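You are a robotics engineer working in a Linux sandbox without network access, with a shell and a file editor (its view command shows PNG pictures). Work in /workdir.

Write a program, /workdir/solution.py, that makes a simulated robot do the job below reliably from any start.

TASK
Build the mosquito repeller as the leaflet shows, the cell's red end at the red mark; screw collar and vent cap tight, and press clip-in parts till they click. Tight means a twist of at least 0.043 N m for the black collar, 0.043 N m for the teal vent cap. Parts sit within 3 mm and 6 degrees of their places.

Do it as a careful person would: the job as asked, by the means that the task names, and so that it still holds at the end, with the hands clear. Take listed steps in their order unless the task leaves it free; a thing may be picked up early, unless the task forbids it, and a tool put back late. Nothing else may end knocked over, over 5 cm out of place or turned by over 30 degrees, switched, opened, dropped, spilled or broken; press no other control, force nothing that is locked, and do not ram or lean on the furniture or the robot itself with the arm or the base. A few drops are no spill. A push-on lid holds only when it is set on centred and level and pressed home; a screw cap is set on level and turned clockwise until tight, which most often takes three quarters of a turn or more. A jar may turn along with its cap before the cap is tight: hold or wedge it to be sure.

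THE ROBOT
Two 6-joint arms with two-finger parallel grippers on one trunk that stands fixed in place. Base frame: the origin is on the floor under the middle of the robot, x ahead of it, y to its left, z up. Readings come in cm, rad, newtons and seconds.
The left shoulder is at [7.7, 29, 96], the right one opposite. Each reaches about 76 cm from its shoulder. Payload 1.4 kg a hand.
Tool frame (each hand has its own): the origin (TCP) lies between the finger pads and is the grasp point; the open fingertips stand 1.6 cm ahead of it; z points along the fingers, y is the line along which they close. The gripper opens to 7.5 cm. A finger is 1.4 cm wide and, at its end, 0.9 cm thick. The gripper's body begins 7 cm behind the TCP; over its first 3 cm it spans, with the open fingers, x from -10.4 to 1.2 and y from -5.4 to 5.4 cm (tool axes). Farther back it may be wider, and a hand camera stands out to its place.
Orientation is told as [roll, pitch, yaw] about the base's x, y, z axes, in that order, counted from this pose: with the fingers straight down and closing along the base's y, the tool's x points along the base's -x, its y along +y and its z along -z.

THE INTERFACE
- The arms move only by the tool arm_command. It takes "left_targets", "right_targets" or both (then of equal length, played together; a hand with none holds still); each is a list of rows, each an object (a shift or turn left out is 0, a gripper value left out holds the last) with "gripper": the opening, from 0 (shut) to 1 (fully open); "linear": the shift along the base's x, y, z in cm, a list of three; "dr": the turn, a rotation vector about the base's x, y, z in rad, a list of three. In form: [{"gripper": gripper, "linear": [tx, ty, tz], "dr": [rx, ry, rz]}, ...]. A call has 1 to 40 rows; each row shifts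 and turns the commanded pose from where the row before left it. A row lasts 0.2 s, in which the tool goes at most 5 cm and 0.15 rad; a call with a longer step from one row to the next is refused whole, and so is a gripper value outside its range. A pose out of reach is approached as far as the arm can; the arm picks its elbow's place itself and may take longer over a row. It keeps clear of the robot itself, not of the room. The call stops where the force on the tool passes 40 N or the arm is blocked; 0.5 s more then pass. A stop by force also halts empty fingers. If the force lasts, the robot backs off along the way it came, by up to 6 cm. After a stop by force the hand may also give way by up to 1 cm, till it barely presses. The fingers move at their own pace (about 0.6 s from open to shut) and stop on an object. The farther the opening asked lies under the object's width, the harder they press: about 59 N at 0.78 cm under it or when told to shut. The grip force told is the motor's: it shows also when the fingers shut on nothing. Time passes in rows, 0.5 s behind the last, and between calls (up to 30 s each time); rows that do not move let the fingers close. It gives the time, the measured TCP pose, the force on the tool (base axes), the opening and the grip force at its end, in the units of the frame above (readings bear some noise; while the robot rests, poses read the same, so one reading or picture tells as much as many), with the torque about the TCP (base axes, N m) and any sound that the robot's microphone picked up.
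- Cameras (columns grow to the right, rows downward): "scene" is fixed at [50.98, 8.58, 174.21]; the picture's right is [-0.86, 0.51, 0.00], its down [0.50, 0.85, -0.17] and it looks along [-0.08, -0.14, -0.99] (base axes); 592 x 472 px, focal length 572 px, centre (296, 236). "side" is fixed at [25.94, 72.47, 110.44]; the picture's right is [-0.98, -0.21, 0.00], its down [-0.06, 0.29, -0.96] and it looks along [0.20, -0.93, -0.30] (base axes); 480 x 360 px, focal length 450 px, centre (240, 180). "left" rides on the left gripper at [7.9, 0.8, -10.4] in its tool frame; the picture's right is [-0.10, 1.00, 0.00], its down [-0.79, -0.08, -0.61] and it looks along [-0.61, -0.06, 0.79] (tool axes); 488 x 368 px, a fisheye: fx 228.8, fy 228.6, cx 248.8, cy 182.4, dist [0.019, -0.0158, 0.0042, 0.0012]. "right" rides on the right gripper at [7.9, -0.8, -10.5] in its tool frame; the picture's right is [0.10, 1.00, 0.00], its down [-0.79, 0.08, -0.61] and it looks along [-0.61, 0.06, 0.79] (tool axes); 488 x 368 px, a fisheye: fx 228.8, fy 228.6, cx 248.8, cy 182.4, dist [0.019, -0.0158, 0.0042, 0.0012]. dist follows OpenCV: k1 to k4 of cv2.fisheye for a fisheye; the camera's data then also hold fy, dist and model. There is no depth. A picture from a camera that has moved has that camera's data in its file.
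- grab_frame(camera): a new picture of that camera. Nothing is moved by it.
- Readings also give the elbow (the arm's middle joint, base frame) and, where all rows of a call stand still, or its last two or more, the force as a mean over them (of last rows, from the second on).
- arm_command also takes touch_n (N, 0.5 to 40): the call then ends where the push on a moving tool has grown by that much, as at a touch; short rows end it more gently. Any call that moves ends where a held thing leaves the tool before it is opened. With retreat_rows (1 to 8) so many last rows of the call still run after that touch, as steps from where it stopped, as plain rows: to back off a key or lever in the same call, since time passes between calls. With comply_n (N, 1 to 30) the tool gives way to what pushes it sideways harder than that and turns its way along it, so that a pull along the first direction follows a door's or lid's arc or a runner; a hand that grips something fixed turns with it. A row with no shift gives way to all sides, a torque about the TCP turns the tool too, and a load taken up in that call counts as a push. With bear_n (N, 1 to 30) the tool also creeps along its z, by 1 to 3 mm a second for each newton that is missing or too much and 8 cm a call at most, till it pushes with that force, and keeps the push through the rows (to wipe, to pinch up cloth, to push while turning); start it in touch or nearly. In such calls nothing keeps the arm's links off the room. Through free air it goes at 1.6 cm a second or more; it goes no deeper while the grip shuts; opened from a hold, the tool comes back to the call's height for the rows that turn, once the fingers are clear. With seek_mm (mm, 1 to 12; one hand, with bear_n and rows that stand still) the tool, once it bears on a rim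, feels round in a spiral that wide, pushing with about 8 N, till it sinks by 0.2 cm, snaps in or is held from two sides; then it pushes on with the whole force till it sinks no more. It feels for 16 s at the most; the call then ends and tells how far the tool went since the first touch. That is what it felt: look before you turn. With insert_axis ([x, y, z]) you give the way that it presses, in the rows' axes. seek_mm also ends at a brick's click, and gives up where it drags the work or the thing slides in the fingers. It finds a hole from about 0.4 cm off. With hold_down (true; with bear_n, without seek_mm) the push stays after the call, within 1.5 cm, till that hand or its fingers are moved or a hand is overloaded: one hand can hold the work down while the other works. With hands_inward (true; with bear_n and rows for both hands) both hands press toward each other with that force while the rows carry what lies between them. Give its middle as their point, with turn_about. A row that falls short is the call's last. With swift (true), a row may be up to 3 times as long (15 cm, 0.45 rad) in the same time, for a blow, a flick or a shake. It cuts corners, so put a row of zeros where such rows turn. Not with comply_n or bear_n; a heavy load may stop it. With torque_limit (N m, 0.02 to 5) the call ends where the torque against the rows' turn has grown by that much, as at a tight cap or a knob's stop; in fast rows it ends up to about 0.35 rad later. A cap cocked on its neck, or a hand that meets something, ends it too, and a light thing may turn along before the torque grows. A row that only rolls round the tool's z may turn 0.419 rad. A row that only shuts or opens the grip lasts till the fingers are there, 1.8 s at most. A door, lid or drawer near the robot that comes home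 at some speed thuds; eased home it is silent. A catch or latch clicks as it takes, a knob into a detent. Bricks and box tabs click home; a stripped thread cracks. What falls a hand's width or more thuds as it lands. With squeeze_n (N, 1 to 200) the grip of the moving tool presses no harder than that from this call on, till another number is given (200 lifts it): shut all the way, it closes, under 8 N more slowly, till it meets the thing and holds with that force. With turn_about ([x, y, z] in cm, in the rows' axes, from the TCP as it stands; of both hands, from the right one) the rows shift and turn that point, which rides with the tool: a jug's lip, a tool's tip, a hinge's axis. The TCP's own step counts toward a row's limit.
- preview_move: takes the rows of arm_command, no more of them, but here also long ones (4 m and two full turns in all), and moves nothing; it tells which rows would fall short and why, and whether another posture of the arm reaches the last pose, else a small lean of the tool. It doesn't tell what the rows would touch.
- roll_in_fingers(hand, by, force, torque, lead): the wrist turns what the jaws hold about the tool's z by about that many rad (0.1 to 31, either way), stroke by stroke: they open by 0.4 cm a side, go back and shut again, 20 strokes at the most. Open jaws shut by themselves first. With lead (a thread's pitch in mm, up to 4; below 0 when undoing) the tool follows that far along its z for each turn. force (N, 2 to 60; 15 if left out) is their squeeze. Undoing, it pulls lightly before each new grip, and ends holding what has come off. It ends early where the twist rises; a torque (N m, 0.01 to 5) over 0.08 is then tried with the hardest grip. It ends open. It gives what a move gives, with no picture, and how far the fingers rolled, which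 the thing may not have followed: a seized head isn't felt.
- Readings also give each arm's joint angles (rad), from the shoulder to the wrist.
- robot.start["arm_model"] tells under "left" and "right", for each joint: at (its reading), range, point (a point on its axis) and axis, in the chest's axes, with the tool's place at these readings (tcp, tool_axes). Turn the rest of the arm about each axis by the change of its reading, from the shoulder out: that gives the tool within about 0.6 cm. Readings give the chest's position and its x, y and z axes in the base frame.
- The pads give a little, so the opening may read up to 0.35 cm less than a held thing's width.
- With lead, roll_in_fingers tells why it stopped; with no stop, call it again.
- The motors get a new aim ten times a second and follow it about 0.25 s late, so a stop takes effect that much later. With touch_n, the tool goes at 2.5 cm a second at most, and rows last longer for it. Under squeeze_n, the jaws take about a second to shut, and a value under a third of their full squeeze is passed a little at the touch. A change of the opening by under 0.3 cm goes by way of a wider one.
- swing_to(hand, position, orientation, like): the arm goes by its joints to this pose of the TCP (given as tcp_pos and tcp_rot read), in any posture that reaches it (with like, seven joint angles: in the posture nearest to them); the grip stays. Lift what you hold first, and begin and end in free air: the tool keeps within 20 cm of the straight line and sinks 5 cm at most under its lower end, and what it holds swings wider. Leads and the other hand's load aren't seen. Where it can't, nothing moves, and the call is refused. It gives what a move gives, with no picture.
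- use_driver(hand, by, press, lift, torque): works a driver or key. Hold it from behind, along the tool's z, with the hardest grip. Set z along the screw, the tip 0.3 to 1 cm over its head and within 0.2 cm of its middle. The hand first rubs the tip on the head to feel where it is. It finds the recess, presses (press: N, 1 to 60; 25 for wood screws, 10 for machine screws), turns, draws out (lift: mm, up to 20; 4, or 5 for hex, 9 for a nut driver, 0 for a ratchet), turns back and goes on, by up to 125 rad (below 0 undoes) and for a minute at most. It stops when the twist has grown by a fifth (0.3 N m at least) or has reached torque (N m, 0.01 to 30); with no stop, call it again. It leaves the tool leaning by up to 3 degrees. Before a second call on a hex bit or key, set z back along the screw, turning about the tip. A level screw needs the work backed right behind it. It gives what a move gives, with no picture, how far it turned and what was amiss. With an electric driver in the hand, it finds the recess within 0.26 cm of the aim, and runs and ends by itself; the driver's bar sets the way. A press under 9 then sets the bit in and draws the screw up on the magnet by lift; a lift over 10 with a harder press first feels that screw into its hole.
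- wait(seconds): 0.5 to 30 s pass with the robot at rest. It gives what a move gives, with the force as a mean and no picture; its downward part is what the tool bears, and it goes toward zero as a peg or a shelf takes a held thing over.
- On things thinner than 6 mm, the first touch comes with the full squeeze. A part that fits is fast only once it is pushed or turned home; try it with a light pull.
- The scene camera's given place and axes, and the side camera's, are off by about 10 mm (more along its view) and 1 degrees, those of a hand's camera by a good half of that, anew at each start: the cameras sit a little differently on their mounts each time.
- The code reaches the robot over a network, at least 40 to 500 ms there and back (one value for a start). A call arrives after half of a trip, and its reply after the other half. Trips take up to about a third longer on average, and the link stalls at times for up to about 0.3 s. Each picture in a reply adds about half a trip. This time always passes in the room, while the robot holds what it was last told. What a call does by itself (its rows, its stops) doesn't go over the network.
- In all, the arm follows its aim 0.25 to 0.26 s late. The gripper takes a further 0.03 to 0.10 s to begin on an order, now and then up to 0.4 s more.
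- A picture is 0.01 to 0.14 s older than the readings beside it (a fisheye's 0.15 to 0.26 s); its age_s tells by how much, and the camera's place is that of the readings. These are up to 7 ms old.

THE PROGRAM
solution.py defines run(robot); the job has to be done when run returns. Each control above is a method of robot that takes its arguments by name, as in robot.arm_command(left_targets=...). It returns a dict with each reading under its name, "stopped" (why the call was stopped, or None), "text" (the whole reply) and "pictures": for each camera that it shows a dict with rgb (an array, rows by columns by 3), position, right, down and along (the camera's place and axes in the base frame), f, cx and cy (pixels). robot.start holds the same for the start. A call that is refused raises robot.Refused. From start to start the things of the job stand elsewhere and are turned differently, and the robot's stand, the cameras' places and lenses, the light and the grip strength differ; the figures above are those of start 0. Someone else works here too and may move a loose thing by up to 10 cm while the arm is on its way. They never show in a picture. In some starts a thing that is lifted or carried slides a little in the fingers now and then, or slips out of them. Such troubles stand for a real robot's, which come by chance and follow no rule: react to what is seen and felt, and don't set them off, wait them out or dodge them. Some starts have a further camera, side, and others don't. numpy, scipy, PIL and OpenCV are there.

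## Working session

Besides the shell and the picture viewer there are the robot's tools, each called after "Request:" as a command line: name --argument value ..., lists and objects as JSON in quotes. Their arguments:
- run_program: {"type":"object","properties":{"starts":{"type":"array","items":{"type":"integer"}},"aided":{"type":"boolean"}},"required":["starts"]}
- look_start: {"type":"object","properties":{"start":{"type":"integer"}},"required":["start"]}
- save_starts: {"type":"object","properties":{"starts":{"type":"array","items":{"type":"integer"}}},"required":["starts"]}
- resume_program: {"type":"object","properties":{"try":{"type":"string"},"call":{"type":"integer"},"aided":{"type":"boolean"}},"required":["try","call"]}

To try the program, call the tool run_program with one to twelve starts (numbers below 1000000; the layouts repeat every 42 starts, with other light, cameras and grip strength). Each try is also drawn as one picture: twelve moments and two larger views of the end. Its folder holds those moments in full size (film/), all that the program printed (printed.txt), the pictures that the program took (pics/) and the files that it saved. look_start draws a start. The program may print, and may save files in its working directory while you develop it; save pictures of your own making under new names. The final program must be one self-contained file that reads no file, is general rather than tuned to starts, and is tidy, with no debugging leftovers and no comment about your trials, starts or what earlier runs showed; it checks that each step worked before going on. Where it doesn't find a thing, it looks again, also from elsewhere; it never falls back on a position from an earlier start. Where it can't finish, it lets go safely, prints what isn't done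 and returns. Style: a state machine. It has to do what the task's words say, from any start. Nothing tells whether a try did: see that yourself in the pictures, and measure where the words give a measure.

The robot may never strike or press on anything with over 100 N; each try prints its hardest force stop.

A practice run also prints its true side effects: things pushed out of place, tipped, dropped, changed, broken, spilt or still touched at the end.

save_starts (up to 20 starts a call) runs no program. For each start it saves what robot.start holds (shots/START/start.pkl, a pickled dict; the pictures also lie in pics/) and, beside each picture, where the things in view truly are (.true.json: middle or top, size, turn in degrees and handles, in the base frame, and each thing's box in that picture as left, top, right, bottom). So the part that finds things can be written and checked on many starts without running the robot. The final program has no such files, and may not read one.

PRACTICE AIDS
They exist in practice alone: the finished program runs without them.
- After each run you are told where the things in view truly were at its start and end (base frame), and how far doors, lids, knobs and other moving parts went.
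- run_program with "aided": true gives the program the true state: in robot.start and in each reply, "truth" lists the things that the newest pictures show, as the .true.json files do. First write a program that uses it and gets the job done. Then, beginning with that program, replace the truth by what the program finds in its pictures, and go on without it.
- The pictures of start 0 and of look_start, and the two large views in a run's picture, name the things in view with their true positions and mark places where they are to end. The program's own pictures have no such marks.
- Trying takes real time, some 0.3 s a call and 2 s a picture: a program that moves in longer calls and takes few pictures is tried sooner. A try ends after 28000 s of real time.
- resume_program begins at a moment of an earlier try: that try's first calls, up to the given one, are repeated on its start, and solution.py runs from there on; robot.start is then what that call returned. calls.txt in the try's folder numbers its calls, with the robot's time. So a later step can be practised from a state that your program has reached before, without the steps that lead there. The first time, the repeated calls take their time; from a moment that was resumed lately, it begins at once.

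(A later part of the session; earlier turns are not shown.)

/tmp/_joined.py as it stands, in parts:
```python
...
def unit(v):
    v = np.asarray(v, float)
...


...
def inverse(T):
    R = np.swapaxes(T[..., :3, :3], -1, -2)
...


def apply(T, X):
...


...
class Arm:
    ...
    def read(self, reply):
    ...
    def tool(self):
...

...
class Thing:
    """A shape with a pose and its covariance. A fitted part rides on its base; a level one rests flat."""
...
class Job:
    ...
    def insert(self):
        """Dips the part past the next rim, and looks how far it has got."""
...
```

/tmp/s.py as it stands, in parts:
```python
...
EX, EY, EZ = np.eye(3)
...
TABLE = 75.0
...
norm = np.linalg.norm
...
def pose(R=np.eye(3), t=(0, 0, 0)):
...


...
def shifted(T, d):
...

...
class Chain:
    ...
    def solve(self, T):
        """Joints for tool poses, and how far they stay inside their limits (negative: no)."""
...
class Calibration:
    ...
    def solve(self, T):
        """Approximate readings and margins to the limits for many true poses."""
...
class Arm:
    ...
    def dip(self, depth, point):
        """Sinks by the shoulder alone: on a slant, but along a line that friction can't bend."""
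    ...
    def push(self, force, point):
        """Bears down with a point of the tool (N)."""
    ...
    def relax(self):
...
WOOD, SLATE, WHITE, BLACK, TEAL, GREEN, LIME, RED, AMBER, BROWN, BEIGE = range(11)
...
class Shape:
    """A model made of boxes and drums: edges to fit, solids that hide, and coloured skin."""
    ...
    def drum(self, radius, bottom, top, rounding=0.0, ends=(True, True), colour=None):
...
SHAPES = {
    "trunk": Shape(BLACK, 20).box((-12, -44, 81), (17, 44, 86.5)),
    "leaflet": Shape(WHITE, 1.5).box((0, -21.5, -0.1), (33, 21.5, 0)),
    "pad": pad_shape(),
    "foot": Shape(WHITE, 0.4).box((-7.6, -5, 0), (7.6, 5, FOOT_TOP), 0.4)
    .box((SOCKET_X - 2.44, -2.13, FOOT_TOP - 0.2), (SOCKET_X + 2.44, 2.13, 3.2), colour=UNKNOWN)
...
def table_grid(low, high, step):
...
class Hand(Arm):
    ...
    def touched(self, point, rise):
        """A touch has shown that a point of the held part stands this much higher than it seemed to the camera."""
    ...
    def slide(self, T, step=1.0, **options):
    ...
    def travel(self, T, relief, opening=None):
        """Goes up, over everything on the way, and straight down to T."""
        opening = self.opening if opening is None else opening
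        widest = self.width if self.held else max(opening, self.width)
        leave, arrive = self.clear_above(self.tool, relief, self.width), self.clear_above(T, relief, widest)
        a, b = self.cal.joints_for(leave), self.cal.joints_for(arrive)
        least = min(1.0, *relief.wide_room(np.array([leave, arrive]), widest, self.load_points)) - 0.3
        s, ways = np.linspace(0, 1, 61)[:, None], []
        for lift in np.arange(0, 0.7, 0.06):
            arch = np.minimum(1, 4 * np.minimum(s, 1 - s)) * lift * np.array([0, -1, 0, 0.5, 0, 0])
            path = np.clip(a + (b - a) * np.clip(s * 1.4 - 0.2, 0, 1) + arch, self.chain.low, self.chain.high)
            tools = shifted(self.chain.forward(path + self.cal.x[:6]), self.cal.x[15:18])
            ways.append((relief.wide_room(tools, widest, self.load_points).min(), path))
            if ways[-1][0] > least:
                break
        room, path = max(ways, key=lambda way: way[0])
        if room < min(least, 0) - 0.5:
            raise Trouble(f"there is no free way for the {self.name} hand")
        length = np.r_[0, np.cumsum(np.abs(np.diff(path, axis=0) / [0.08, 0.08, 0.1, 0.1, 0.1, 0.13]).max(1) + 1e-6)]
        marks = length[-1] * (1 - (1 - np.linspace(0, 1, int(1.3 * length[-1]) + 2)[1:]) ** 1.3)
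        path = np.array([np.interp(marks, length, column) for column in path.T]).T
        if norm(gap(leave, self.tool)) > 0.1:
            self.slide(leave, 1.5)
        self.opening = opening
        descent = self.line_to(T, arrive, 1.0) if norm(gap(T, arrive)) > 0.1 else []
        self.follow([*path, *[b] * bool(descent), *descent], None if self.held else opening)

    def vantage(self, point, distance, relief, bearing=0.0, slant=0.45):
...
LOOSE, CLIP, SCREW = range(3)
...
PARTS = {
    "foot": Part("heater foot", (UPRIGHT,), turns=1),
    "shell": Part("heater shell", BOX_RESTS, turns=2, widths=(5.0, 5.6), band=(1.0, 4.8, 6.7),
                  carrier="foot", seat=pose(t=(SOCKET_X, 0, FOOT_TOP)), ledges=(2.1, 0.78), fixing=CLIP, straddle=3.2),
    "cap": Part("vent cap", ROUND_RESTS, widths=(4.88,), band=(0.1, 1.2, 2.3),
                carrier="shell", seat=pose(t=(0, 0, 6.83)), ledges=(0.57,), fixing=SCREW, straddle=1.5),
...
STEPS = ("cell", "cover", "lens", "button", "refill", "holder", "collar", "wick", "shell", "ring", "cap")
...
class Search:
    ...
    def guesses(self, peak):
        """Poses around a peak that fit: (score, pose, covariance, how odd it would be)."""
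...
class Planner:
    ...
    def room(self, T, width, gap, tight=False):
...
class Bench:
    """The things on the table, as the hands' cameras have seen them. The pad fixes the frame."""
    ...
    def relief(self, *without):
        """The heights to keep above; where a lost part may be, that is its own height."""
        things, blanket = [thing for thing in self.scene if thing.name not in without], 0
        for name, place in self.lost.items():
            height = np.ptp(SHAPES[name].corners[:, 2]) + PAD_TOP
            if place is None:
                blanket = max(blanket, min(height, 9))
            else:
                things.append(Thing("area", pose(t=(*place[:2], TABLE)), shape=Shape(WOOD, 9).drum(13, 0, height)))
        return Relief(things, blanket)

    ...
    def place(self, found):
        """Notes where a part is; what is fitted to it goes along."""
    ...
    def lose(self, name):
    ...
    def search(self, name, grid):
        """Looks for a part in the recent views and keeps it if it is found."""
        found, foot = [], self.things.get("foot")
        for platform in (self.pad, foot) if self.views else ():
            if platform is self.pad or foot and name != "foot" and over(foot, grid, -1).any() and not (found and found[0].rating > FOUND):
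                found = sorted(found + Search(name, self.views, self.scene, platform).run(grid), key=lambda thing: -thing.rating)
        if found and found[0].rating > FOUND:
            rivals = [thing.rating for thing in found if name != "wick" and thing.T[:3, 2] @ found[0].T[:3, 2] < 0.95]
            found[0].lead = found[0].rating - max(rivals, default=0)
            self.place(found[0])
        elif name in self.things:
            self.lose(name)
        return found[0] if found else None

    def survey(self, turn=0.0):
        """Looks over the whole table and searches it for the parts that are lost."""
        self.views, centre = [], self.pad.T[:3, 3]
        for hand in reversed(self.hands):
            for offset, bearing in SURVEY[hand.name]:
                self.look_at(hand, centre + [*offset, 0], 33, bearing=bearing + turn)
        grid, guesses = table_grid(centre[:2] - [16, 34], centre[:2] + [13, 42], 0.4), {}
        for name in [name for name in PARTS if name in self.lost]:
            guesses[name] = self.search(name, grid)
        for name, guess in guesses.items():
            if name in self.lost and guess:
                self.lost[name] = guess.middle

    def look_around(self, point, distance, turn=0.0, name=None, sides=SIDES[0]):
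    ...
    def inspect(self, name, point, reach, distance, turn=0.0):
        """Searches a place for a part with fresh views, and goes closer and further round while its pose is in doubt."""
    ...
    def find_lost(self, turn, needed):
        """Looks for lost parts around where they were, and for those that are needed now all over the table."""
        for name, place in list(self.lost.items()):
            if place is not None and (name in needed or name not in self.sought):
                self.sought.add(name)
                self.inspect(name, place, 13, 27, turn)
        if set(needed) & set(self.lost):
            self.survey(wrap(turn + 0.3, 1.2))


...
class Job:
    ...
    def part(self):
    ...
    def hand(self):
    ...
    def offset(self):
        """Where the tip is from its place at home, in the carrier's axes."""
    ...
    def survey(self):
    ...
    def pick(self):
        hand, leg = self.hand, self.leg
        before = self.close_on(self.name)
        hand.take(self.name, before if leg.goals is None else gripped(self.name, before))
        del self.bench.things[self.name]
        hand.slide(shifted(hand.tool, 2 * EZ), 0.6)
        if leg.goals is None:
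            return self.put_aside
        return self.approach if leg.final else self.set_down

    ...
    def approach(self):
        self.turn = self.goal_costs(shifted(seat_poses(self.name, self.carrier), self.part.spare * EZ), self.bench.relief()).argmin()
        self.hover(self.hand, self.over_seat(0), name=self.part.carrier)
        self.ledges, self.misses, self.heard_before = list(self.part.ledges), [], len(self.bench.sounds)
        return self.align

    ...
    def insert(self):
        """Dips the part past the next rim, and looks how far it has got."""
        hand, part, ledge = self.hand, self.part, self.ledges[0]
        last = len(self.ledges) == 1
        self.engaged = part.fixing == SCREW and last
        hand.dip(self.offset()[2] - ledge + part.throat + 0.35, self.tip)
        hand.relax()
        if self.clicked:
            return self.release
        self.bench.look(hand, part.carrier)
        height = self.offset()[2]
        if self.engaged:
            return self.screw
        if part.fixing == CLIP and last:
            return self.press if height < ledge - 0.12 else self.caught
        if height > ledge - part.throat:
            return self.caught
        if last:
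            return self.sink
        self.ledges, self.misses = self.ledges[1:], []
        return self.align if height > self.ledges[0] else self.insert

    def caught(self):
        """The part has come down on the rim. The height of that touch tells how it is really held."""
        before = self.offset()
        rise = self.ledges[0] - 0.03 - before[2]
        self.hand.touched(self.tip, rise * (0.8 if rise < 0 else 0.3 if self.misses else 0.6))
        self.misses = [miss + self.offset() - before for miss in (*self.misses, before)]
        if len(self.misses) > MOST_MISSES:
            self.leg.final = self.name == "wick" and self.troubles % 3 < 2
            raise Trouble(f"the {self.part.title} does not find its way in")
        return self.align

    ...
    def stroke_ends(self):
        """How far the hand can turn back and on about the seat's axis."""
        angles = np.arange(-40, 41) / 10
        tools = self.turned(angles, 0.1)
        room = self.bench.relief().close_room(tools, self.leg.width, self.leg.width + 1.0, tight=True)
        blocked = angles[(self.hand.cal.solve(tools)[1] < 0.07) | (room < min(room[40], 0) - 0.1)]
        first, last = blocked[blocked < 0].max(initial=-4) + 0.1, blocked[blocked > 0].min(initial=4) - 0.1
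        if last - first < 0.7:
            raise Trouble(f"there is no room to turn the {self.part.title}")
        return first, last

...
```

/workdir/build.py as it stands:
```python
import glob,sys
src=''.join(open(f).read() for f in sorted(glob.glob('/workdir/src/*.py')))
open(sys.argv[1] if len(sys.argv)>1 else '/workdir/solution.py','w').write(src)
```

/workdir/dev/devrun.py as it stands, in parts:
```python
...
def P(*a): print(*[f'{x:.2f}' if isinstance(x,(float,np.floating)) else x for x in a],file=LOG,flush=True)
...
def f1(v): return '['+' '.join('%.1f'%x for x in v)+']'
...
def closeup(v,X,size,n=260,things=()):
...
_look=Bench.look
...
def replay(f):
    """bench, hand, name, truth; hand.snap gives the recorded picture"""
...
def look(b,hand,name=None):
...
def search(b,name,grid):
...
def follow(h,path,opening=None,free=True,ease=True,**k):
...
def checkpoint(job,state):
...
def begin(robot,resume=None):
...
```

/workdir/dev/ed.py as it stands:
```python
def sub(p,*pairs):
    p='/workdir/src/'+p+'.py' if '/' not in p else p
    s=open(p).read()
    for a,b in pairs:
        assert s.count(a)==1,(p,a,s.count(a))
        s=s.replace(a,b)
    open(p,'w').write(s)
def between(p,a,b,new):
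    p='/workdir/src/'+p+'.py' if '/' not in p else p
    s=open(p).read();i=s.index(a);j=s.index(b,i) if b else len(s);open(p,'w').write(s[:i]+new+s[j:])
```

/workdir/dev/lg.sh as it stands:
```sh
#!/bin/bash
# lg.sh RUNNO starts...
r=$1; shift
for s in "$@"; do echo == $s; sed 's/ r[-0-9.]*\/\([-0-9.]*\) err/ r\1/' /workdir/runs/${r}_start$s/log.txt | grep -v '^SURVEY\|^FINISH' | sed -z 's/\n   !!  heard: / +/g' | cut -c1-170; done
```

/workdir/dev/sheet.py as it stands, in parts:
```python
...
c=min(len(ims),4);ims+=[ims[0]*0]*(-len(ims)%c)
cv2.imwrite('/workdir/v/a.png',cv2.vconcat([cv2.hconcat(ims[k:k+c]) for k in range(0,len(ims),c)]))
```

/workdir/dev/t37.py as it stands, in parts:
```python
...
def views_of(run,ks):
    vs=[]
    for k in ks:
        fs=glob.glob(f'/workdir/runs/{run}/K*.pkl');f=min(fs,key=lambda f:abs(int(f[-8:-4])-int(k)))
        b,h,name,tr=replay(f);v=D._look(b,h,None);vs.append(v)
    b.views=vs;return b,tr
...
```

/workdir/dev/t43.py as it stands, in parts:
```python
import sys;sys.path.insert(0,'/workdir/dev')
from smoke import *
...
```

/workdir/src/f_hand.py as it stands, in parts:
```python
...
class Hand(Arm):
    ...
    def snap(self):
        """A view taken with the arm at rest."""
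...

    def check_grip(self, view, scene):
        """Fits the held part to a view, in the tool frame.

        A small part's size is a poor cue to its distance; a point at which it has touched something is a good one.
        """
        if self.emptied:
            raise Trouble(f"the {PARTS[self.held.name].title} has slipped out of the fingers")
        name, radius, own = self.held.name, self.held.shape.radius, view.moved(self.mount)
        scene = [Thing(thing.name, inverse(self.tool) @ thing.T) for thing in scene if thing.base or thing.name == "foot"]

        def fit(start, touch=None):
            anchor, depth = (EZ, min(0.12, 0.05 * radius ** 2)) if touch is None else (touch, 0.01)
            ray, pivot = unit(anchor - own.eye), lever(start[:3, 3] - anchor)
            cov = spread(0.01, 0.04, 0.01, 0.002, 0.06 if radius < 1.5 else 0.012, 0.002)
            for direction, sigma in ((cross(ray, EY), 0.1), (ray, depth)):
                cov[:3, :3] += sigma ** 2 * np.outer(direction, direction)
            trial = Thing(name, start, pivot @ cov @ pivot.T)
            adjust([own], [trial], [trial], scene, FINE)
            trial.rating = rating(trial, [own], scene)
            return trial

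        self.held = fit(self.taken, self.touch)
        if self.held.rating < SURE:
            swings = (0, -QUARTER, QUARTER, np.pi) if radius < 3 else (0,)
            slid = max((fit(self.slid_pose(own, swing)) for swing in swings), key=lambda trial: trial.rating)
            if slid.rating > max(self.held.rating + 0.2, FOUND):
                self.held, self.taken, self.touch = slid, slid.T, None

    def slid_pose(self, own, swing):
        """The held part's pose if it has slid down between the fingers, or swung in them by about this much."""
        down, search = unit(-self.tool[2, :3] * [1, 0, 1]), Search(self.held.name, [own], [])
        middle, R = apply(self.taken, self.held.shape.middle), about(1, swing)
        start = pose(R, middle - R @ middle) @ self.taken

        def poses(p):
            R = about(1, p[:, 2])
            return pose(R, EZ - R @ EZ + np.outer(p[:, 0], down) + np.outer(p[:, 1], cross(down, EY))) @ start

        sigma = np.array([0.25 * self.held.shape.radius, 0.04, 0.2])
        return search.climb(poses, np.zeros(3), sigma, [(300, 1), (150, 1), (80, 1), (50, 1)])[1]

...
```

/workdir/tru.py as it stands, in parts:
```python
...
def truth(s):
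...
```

```bash
cd /workdir; dev/lg.sh 026 135 | tail -32; dev/lg.sh 026 103 | head -60 | cut -c1-130
```

```text
  search ring 0.40 [0.1 1.0 0.9] tilt 90/33 yaw 3/-149.0
  search ring 0.29 [-1.8 1.5 1.9] tilt 100/33 yaw 164/-149.0
PICK #238 ring left final tilt=33 1.37 +snap, pop
CAUGHT #277 [1.2 2.3 3.2] r0.8 [2.4 1.1 2.3] t2 -3.72 0.05 z8.8-11.1 t1 y179
CAUGHT #286 [-0.2 1.8 4.2] r0.8 [2.1 0.6 3.3] t2 -3.81 0.01 z8.9-11.2 t2 y178
CAUGHT #295 [-0.6 1.5 4.2] r0.8 [2.4 0.9 3.2] t2 -3.90 -0.03 z8.9-11.2 t2 y178
CAUGHT #304 [-0.9 1.3 4.3] r0.8 [2.2 0.6 3.3] t3 -3.90 -0.03 z8.9-11.2 t2 y178 +pop, snap
RELEASE #311 [1.5 1.5 3.7] r0.8 [2.5 0.4 2.7] t4 -3.68 -0.04 z8.8-11.2 t4 y177
PRESS_HOME #314 +snap
PICK #340 cap left final tilt=25 1.49 +pop
SCREW #364 [0.5 0.1 4.4] r1.0 [0.4 0.1 -0.2] t1 -3.58 -0.00 z9.7-12.1 t0 y-172
  twists 0.9:0.08 1.0:0.08 1.3:0.07 1.2:0.07 1.3:0.03 1.3:0.09 1.2:0.04 1.3:0.10 0.1:STOP 0.1:STOP 0.2:STOP
RELEASE #402 [-0.1 -0.2 -1.3] r1.0 [-2.2 0.9 -1.9] t1 -3.76 0.01 z9.3-11.8 t1 y9
PRESS_HOME #405
   !! stopped in row 16 (left hand): the held thing left the tool
the left arm did not get through: stopped in row 16 (left hand): the held thing left the tool; the commanded pose is now the measured one
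RECOVER #407
  seen cap 2 0.22 rise -0.07 -2.71 0.83 z9.7-12.6 t4 y1
the vent cap is not home yet
  #421 look l NOLOC [-0.0 0.0 0.0 0.0 0.0 0.0]
  search cap 0.88 [52.1 -15.0 -88.1] tilt 90/4 yaw 140/156.0
  #424 look l NOLOC [0.0 0.0 0.0 0.0 0.0 0.0]
  #428 look l NOLOC [-0.1 -0.0 -0.0 0.0 0.0 -0.0]
  search cap 1.15 [31.5 -11.8 -75.8] tilt 0/4 yaw 177/156.0
  search cap 0.00 [7.5 20.2 -95.0] tilt 0/9 yaw 0/165.0
the vent cap is not where it was
RECOVER #434
  search cap -0.11 [-6.0 24.5 -95.0] tilt 0/9 yaw -3/165.0
  search cap -0.15 [22.6 21.5 -58.9] tilt 90/9 yaw 153/165.0
the vent cap is nowhere to be seen
RECOVER #468
Not done: vent cap
== 103
  search ring 0.58 [-4.1 0.5 -0.1] tilt 90/90 yaw -13/-93.0
PICK #33 refill left final tilt=20 3.43
CAUGHT #68 [-0.5 -0.1 9.7] r0.9 [-0.4 -0.5 -1.4] t1 -3.61 -0.09 z3.0-8.5 t1 y1
CAUGHT #73 [0.3 -0.2 10.7] r0.7 [0.6 -0.6 -0.4] t1 -3.61 -0.09 z3.0-8.5 t1 y0
CAUGHT #81 [1.7 -0.2 10.1] r0.8 [1.1 -0.6 -1.0] t2 -3.61 -0.09 z3.0-8.5 t1 y0
CAUGHT #94 [-0.3 -0.1 10.8] r0.8 [1.3 -0.6 -0.3] t1 -3.75 -0.08 z3.0-8.6 t3 y0
CAUGHT #99 [0.2 0.6 10.8] r0.8 [1.6 0.1 -0.2] t1 -3.75 0.06 z3.0-8.6 t3 y1
CAUGHT #105 [-0.3 0.1 10.9] r0.8 [1.9 -0.3 -0.2] t1 -3.82 -0.01 z3.0-8.6 t4 y1
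CAUGHT #111 [0.9 -0.1 10.5] r0.8 [1.8 0.2 -0.6] t1 -3.68 -0.01 z2.9-8.6 t4 y1
CAUGHT #120 [0.1 0.2 10.7] r0.7 [2.5 -0.2 -0.3] t1 -3.82 -0.01 z2.9-8.6 t5 y1
CAUGHT #125 [0.2 -0.1 11.0] r0.7 [2.6 0.0 -0.1] t1 -3.82 -0.01 z2.9-8.6 t5 y1
CAUGHT #131 [0.0 0.0 11.1] r0.7 [2.5 -0.3 0.0] t1 -3.82 -0.01 z2.9-8.7 t5 y0
CAUGHT #140 [0.5 0.0 11.1] r0.7 [2.8 -0.1 0.1] t1 -3.82 -0.01 z2.9-8.6 t5 y1
CAUGHT #149 [-0.3 -0.0 11.2] r0.6 [3.5 -0.1 0.2] t1 -3.96 -0.00 z2.9-8.7 t5 y1
CAUGHT #154 [0.5 0.5 11.3] r0.6 [3.4 -0.0 0.2] t1 -3.89 0.07 z2.9-8.7 t5 y0
CAUGHT #162 [-0.1 0.2 11.3] r0.6 [3.6 -0.5 0.3] t1 -3.96 -0.00 z2.9-8.7 t5 y0
CAUGHT #171 [0.0 -0.3 11.0] r0.6 [3.3 -0.2 -0.0] t0 -3.89 -0.08 z2.9-8.6 t5 y1
the refill does not find its way in
RECOVER #171
PUT_ASIDE #173
PICK #189 refill left final tilt=20 3.46
CAUGHT #218 [0.2 -0.7 10.1] r0.8 [-0.9 -0.3 -0.9] t1 -3.47 -0.09 z3.1-8.6 t1 y1
RELEASE #232 [0.6 -0.2 -0.3] r0.8 [-0.0 0.2 -1.3] t1 -3.54 -0.02 z2.0-7.5 t2 y1
  seen refill 1 0.89 rise 0.07 -3.61 -0.09 z2.0-7.4 t0 y1
PICK #244 holder left final tilt=0 1.39
PRESS #267 [0.3 -0.8 1.4] r0.9 [-0.4 -0.1 -0.8] t1 -3.54 -0.16 z6.9-8.4 t1 y124 +snap
RELEASE #269 [-0.1 0.1 -0.4] r0.9 [-0.2 0.5 -0.6] t1 -3.54 -0.02 z6.8-8.2 t1 y124
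PICK #279 collar right stop tilt=0 3.63
PICK #305 collar left final tilt=0 0.31
SCREW #340 [0.2 -0.0 7.4] r0.9 [0.6 -0.7 1.0] t1 -3.68 -0.01 z6.9-9.2 t1 y-66
  twists 0.9:0.10 1.0:0.09 1.3:0.08 1.2:0.05 1.3:0.07 1.3:0.05 1.2:0.07 1.3:0.07 1.3:0.07 1.2:STOP 0.2:STOP 0.1:STOP
RELEASE #380 [0.1 1.8 0.4] r0.9 [-1.2 0.9 -0.0] t1 -3.54 -0.02 z6.3-8.5 t0 y-65
  seen collar 1 0.86 rise 0.06 -3.61 -0.09 z6.3-8.5 t0 y-65
PICK #392 wick left final tilt=30 7.41
CAUGHT #418 [10.0 6.8 61.4] r1.0 [-1.5 -0.9 -1.2] t3 -2.82 0.38 z8.6-17.1 t3 y81
CAUGHT #430 [0.7 0.6 59.7] r1.0 [-3.4 -0.9 -1.9] t0 -3.48 -0.37 z8.5-17.0 t0 y82
CAUGHT #436 [0.5 1.1 59.8] r1.0 [-2.8 -0.4 -1.7] t0 -3.48 -0.23 z8.5-17.0 t0 y81
CAUGHT #445 [0.4 0.2 59.6] r1.0 [-2.3 -0.0 -1.9] t0 -3.48 -0.23 z8.5-17.0 t0 y81
CAUGHT #450 [-0.1 0.8 56.9] r1.0 [-2.3 -0.3 -1.6] t0 -3.54 -0.16 z8.2-16.7 t1 y81
CAUGHT #456 [0.9 0.2 57.6] r1.0 [-0.0 -0.4 -1.0] t0 -3.54 -0.02 z8.2-16.7 t1 y81
RELEASE #466 [0.7 -2.1 0.4] r0.7 [-0.1 -0.6 -0.2] t0 -3.55 -0.30 z2.4-10.9 t0 y81
  seen wick 1 0.86 rise -0.06 -3.61 -0.09 z2.4-10.9 t1 y81
```

```bash
cd /workdir/dev; export OMP_NUM_THREADS=1; cat > t44.py <<'EOF'
import sys;sys.path.insert(0,'/workdir/dev')
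from devrun import *
import devrun as D,inspect
src=open('/workdir/src/f_hand.py').read();i=src.index('    def check_grip');j=src.index('    def slid_pose')
import textwrap
fs={}
for s in (.012,.03,.08):
    ns={};exec(textwrap.dedent(src[i:j]).replace('0.06 if radius < 1.5 else 0.012',str(s)),lib.__dict__,ns);fs[s]=ns['check_grip']
for a in sys.argv[1:]:
    run,rg=a.split(':');k0,k1=map(int,rg.split('-'))
    for f in sorted(glob.glob(f'/workdir/runs/{run}/K*.pkl')):
        n=int(f[-8:-4])
        if not k0<=n<=k1: continue
        b,h,name,tr=replay(f)
        if not h.held: continue
        v=h.snap();o=[n,h.held.name,'true t',tr[h.held.name]['tilt']];tk,tc=h.taken,h.touch
        for s,fn in fs.items():
            h.taken,h.touch=tk,tc;fn(h,v,b.scene);W=h.tool@h.held.T;x=unit(h.tool[:3,0]*[1,1,0])
            e=(apply(W,h.held.shape.middle)-b.things['foot'].middle)-(np.array(tr[h.held.name]['centre'])-tr['foot']['centre'])
            o+=['| t%.1f r%.2f'%(np.degrees(W[:3,2]@x),h.held.rating),f1(np.array([e@x,e[2]])*10)]
        print(*o)
EOF
python3 t44.py 026_start103:55-232 026_start86:50-160 | cut -c1-150
```

```text
60 refill true t 1 | t-0.8 r0.94 [-3.4 -0.4] | t-1.4 r0.96 [-3.7 -0.8] | t-1.5 r0.97 [-3.7 -0.8]
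68 refill true t 1 | t-0.9 r0.86 [0.9 -1.9] | t-2.3 r0.88 [1.6 -1.9] | t-2.5 r0.88 [1.7 -1.9]
73 refill true t 1 | t-0.5 r0.71 [0.7 -0.4] | t1.1 r0.70 [0.8 0.2] | t1.9 r0.74 [0.9 0.5]
81 refill true t 1 | t-2.3 r0.85 [0.9 -1.1] | t-2.9 r0.89 [0.8 -1.3] | t-3.1 r0.90 [0.8 -1.4]
86 refill true t 3 | t-0.6 r0.77 [0.5 -0.3] | t-0.9 r0.78 [0.5 -0.3] | t-0.9 r0.78 [0.5 -0.3]
94 refill true t 3 | t-0.7 r0.76 [2.1 -0.6] | t-0.9 r0.75 [2.1 -0.7] | t-1.0 r0.76 [2.1 -0.7]
99 refill true t 3 | t-1.0 r0.77 [1.8 -0.3] | t-1.1 r0.77 [1.7 -0.4] | t-1.2 r0.77 [1.7 -0.4]
105 refill true t 4 | t-0.9 r0.76 [2.1 -0.3] | t-0.9 r0.76 [2.1 -0.3] | t-0.9 r0.76 [2.1 -0.3]
111 refill true t 4 | t-0.6 r0.75 [1.1 -0.3] | t-1.0 r0.76 [1.0 -0.4] | t-1.1 r0.75 [1.0 -0.5]
120 refill true t 5 | t-0.5 r0.71 [3.0 -0.5] | t-0.5 r0.71 [3.0 -0.5] | t-0.5 r0.71 [3.0 -0.6]
125 refill true t 5 | t-0.3 r0.65 [2.5 0.0] | t-0.3 r0.65 [2.5 0.0] | t-0.4 r0.65 [2.5 -0.0]
131 refill true t 5 | t-0.3 r0.65 [2.7 -0.2] | t-0.4 r0.65 [2.7 -0.2] | t-0.4 r0.65 [2.7 -0.2]
140 refill true t 5 | t-0.4 r0.65 [2.8 -0.1] | t-0.5 r0.64 [2.8 -0.1] | t-0.5 r0.64 [2.8 -0.1]
149 refill true t 5 | t-0.4 r0.61 [4.1 0.3] | t-0.4 r0.61 [4.1 0.3] | t-0.4 r0.61 [4.1 0.3]
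154 refill true t 5 | t-0.6 r0.64 [3.1 0.3] | t-0.7 r0.64 [3.1 0.2] | t-0.8 r0.64 [3.0 0.2]
162 refill true t 5 | t-0.6 r0.60 [3.7 0.1] | t-0.7 r0.60 [3.7 0.1] | t0.4 r0.80 [1.6 -0.6]
171 refill true t 5 | t-0.1 r0.63 [3.2 0.2] | t-0.1 r0.63 [3.2 0.2] | t-0.2 r0.63 [3.2 0.2]
176 refill true t 3 | t1.2 r0.76 [-0.8 1.1] | t2.2 r0.82 [-0.9 1.4] | t2.4 r0.84 [-0.9 1.5]
206 refill true t 2 | t-1.6 r0.93 [-0.8 -1.8] | t-2.1 r0.94 [-1.0 -2.0] | t-2.2 r0.93 [-1.0 -2.0]
209 refill true t 1 | t-0.4 r0.89 [-1.1 -1.1] | t-0.8 r0.90 [-1.3 -1.3] | t-0.9 r0.89 [-1.3 -1.3]
214 refill true t 2 | t0.0 r0.86 [-1.0 -1.0] | t-0.3 r0.86 [-1.1 -1.1] | t-0.4 r0.86 [-1.1 -1.2]
218 refill true t 1 | t-0.5 r0.82 [-1.0 -1.1] | t-1.4 r0.82 [-0.5 -1.0] | t-1.5 r0.82 [-0.6 -1.1]
227 refill true t 1 | t-1.3 r0.83 [0.4 -0.6] | t-1.6 r0.84 [0.3 -0.8] | t-1.7 r0.84 [0.3 -0.8]
232 refill true t 2 | t-0.8 r0.85 [0.0 -1.4] | t-1.2 r0.86 [-0.0 -1.5] | t-1.3 r0.86 [-0.0 -1.6]
51 refill true t 0 | t-0.0 r0.90 [-1.7 0.6] | t-0.1 r0.91 [-1.8 0.5] | t-0.2 r0.92 [-1.8 0.5]
58 refill true t 1 | t0.7 r0.93 [0.9 -0.7] | t0.9 r0.93 [0.9 -0.6] | t0.9 r0.93 [1.0 -0.6]
67 refill true t 0 | t0.0 r0.91 [-0.3 -0.9] | t-0.3 r0.90 [-0.1 -0.9] | t-0.7 r0.90 [-0.2 -1.1]
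72 refill true t 1 | t0.6 r0.87 [1.2 0.1] | t0.7 r0.87 [1.2 0.2] | t0.6 r0.88 [1.2 0.1]
77 refill true t 1 | t0.6 r0.85 [0.3 -0.3] | t0.7 r0.84 [0.4 -0.2] | t0.8 r0.84 [0.4 -0.2]
84 refill true t 0 | t-0.3 r0.89 [2.1 0.4] | t-0.4 r0.90 [2.1 0.3] | t-0.4 r0.91 [2.1 0.3]
90 refill true t 1 | t-0.8 r0.84 [0.3 -0.3] | t-0.9 r0.84 [0.3 -0.4] | t-0.8 r0.84 [0.3 -0.4]
95 refill true t 0 | t-0.6 r0.84 [0.8 0.2] | t-0.6 r0.84 [0.8 0.2] | t-0.5 r0.86 [0.8 0.2]
100 refill true t 0 | t-0.1 r0.88 [0.9 0.0] | t-0.2 r0.87 [0.9 0.0] | t-0.2 r0.88 [0.9 0.0]
106 refill true t 1 | t-1.2 r0.85 [0.3 -0.3] | t-1.6 r0.84 [0.2 -0.5] | t-1.7 r0.84 [0.2 -0.5]
111 refill true t 0 | t-0.2 r0.80 [1.0 -0.2] | t-0.5 r0.81 [1.0 -0.3] | t-0.7 r0.81 [1.0 -0.4]
141 holder true t 113 | t57.3 r-0.14 [-4.2 -0.5] | t57.3 r-0.14 [-4.2 -0.5] | t57.1 r-0.12 [-4.2 -0.6]
```

```bash
cd /workdir; export OMP_NUM_THREADS=1; dev/lg.sh 026 86 125 162 145 135 | grep -i "==\|refill\|CAUGHT.*z[23]\.[0-9]-[78]" | cut -c1-130 | head -50; cat dev/t39.py | head -20; python3 - <<'EOF'
import sys;sys.path.insert(0,'/workdir/dev')
from devrun import *
ims=[]
for run,n in (('026_start103',68),('026_start103',149),('026_start86',72),('026_start86',100)):
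    b,h,name,tr=replay(f'/workdir/runs/{run}/K{n:04d}.pkl');v=h.snap();import devrun as D
    v=D._look(b,h,name);w=Thing('refill',v.T@inverse(h.mount)@h.held.T)
    ims.append(cv2.vconcat([closeup(v,w.middle-1.5*EZ,3.8,330),closeup(v,w.middle-1.5*EZ,3.8,330,b.scene+[w])]))
cv2.imwrite('/workdir/v/a.png',cv2.hconcat(ims)[...,::-1])
EOF
```

```text
== 86
PICK #33 refill left final tilt=20 4.13
CAUGHT #67 [-0.3 -1.1 10.3] r0.9 [-0.3 -0.8 -0.7] t1 -3.62 -0.03 z3.1-8.5 t0 y-1
CAUGHT #72 [0.3 0.4 11.9] r0.9 [1.1 -0.9 -0.1] t1 -3.45 0.11 z3.2-8.6 t1 y-1
CAUGHT #77 [-0.7 -0.6 11.0] r0.8 [0.3 -0.3 0.1] t1 -3.62 -0.03 z3.1-8.5 t1 y-1
CAUGHT #84 [1.0 -0.7 12.3] r0.9 [1.4 -0.3 0.3] t0 -3.31 -0.06 z3.2-8.6 t0 y-1
CAUGHT #90 [-0.9 -0.3 10.5] r0.8 [0.3 -1.3 -0.5] t1 -3.58 0.06 z3.0-8.5 t1 y-1
CAUGHT #95 [-0.6 -0.3 11.3] r0.8 [1.0 -0.8 0.4] t1 -3.49 0.02 z3.1-8.5 t0 y-1
CAUGHT #100 [0.7 -0.5 12.1] r0.9 [0.8 -0.6 0.2] t0 -3.40 -0.02 z3.2-8.6 t0 y-1
  seen refill 1 0.92 rise -0.12 -3.62 -0.03 z2.0-7.4 t0 y-1
== 125
PICK #32 refill left final tilt=0 0.87
no longer in its place: refill
PICK #49 refill left final tilt=0 0.31
  seen refill 1 0.73 rise -0.06 -3.60 -0.04 z2.0-7.4 t0 y-179
  seen refill 2 1.00 rise 0.04 -3.60 -0.04 z2.0-7.4 t0 y-179
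== 162
PICK #33 refill right final tilt=20 3.47
CAUGHT #60 [-0.3 0.8 10.2] r0.8 [0.2 1.0 -0.8] t1 -3.61 -0.01 z3.1-8.5 t0 y-179
  seen refill 1 0.99 rise -0.06 -3.71 -0.02 z2.0-7.4 t0 y-179
== 145
PICK #33 refill left final tilt=20 3.50
  seen refill 1 1.03 rise 0.00 -3.61 -0.09 z2.0-7.4 t0 y0
== 135
PICK #32 refill left final tilt=0 0.31
CAUGHT #60 [0.4 0.3 10.4] r0.9 [-0.6 0.0 -0.6] t1 -3.53 0.13 z3.0-8.5 t1 y0
  seen refill 1 1.00 rise -0.03 -3.58 -0.00 z2.0-7.4 t0 y0
"""t39.py name size RUN:k0-k1 ...: close-ups at the true place in each look"""
from t37 import *
ims=[]
n=sys.argv[1]
for a in sys.argv[3:]:
    run,r=a.split(':');k0,k1=map(int,r.split('-'))
    for f in sorted(glob.glob('/workdir/runs/'+run+'/K*.pkl')):
        if not k0<=int(f[-8:-4])<=k1: continue
        b,h,name,tr=replay(f)
        if n not in tr or 'pad' not in tr: continue
        p=np.array(tr[n]['centre'])-tr['pad']['centre']+b.pad.middle
        v=D._look(b,h,None)
        if not v.shows(v.project(p)): continue
        im=closeup(v,p,float(sys.argv[2]),200);cv2.putText(im,f[-8:-4]+' d%.0f'%norm(v.eye-p),(3,14),0,.45,(255,255,0),1);ims.append(im)
save('a.png',tile(ims,5))
```

View /workdir/v/a.png

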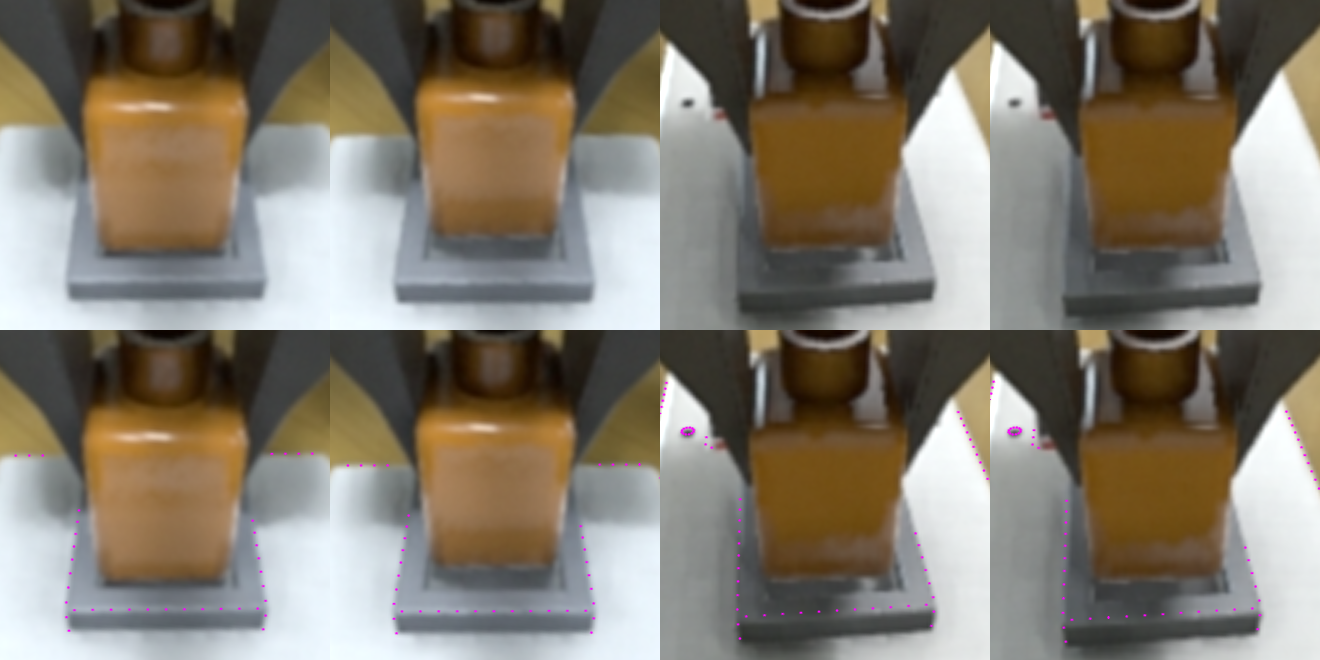

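```bash
cd /workdir/dev; export OMP_NUM_THREADS=1; grep -n "^SURE\|^FOUND\|FOUND, " ../src/*.py; cat > e1.py <<'EOF'
from ed import *
sub('k_job',
('''        hand.dip(self.offset()[2] - ledge + part.throat + 0.35, self.tip)
        hand.relax()
''','''        hand.dip(self.offset()[2] - ledge + part.throat + 0.35, self.tip)
        if 0.03 < ledge - self.offset()[2] < part.throat and part.widths[0] > 1 and not (self.engaged or self.clicked):
            hand.push(5, self.tip)
        hand.relax()
'''),
('''        height = self.offset()[2]
        if self.engaged:
            return self.screw
        if part.fixing == CLIP and last:
            return self.press if height < ledge - 0.12 else self.caught
''','''        *aside, height = self.offset()
        if norm(aside) > max(part.play) + 0.25 and height > ledge - part.throat:
            self.engaged = False
            return self.caught
        if self.engaged:
            return self.screw
        if part.fixing == CLIP and last:
            return self.press if height < ledge - 0.12 else self.caught
'''),
('''        """The part has come down on the rim. The height of that touch tells how it is really held."""
        before = self.offset()
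        rise = self.ledges[0] - 0.03 - before[2]
        self.hand.touched(self.tip, rise * (0.8 if rise < 0 else 0.3 if self.misses else 0.6))
''','''        """The part has come down on the rim. The height of that touch tells how a slim part is really held."""
        before = self.offset()
        rise = self.ledges[0] - 0.03 - before[2]
        if rise < 0 or self.part.widths[0] < 3 and len(self.misses) < 4:
            self.hand.touched(self.tip, rise * (0.8 if rise < 0 else 0.3 if self.misses else 0.6))
'''),
('''        del self.bench.things[self.name]
        hand.slide(shifted(hand.tool, 2 * EZ), 0.6)
''','''        del self.bench.things[self.name]
        self.heard_before = len(self.bench.sounds)
        hand.slide(shifted(hand.tool, 2 * EZ), 0.6)
'''),
('''        self.ledges, self.misses, self.heard_before = list(self.part.ledges), [], len(self.bench.sounds)
''','''        self.ledges, self.misses = list(self.part.ledges), []
'''),
('''        blocked = angles[(self.hand.cal.solve(tools)[1] < 0.07) | (room < min(room[40], 0) - 0.1)]
''','''        reach = np.minimum(self.hand.cal.solve(tools)[1], self.hand.cal.solve(shifted(tools, 2.5 * EZ))[1] + 0.05)
        blocked = angles[(reach < 0.07) | (room < min(room[40], 0) - 0.1)]
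'''))
sub('f_hand',
('''        self.follow([*path, *[b] * bool(descent), *descent], None if self.held else opening)
''','''        if not self.held and least < 0.5 and abs(opening - self.width) > 0.3 and len(path) > 2:
            self.follow(path[:len(path) // 3])
            path = path[len(path) // 3:]
        self.follow([*path, *[b] * bool(descent), *descent], None if self.held else opening)
'''))
sub('j_bench',
('''                things.append(Thing("area", pose(t=(*place[:2], TABLE)), shape=Shape(WOOD, 9).drum(13, 0, height)))
''','''                radius = SHAPES[name].radius + 2 if name in self.sought else 13
                things.append(Thing("area", pose(t=(*place[:2], TABLE)), shape=Shape(WOOD, 9).drum(radius, 0, height)))
'''),
('''        elif name in self.things:
            self.lose(name)
        return found[0] if found else None
''','''        elif name in self.things:
            self.lose(name)
        elif found and (found[0].rating > 0.15 or self.lost[name] is None):
            self.lost[name] = found[0].middle
        return found[0] if found else None
'''),
('''        grid, guesses = table_grid(centre[:2] - [16, 34], centre[:2] + [13, 42], 0.4), {}
        for name in [name for name in PARTS if name in self.lost]:
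            guesses[name] = self.search(name, grid)
        for name, guess in guesses.items():
            if name in self.lost and guess:
                self.lost[name] = guess.middle
''','''        for name in [name for name in PARTS if name in self.lost]:
            self.search(name, table_grid(centre[:2] - [16, 34], centre[:2] + [13, 42], 0.4))
'''),
('''                self.sought.add(name)
                self.inspect(name, place, 13, 27, turn)
''','''                self.inspect(name, place, 13, 27, turn)
                if name in self.lost:
                    self.sought.add(name)
'''))
EOF
python3 e1.py; cd ..; cat > dev/stub_see.py <<'EOF'
import sys
sys.path.insert(0,'/workdir/dev')
import devrun as D
from devrun import *
D.QUIET=True
def run(robot):
    job,state=begin(robot);b=job.bench;b.survey();checkpoint(job,job.locate);P('FIND',list(b.lost))
    try: b.find_lost(0,('foot',))
    except Trouble as e: P(e)
    checkpoint(job,job.locate);D.QUIET=False;lib.Bench.look=lambda b,h,n=None:quiet(b,h,n)
    for n in STEPS:
        t=D.ROB.truth.get(n)
        if t and n in b.things and (abs(t['tilt']-(90 if n=='cell' else 0))>5 or b.things[n].rating<.5):
            P('INSPECT',n,D.ROB.n)
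            try: b.inspect(n,b.things[n].middle,2,19)
            except Trouble as e: P(e)
    P('END',list(b.lost));checkpoint(job,job.locate)
def quiet(b,h,n):
    D.QUIET=True;v=D.look(b,h,n);D.QUIET=False;return v
EOF
cp dev/stub_see.py solution.py; python3 build.py /tmp/s.py; python3 dev/lint.py /tmp/s.py; df -h /workdir | tail -1
```

```text
../src/d_vision.py:20:FOUND, SURE = 0.4, 0.75     # ratings of a fit
undefined set()
once []
attrs {'setter', 'as_euler', 'wait', 'swing_to', 'default_rng', 'as_matrix', 'integers', 'from_rotvec', 'from_euler', 'Refused', 'permutation', 'grab_frame', 'arm_command', 'from_matrix', 'as_rotvec'}
stored once []
/dev/vda        252G  3.5G   78G   5% /
```

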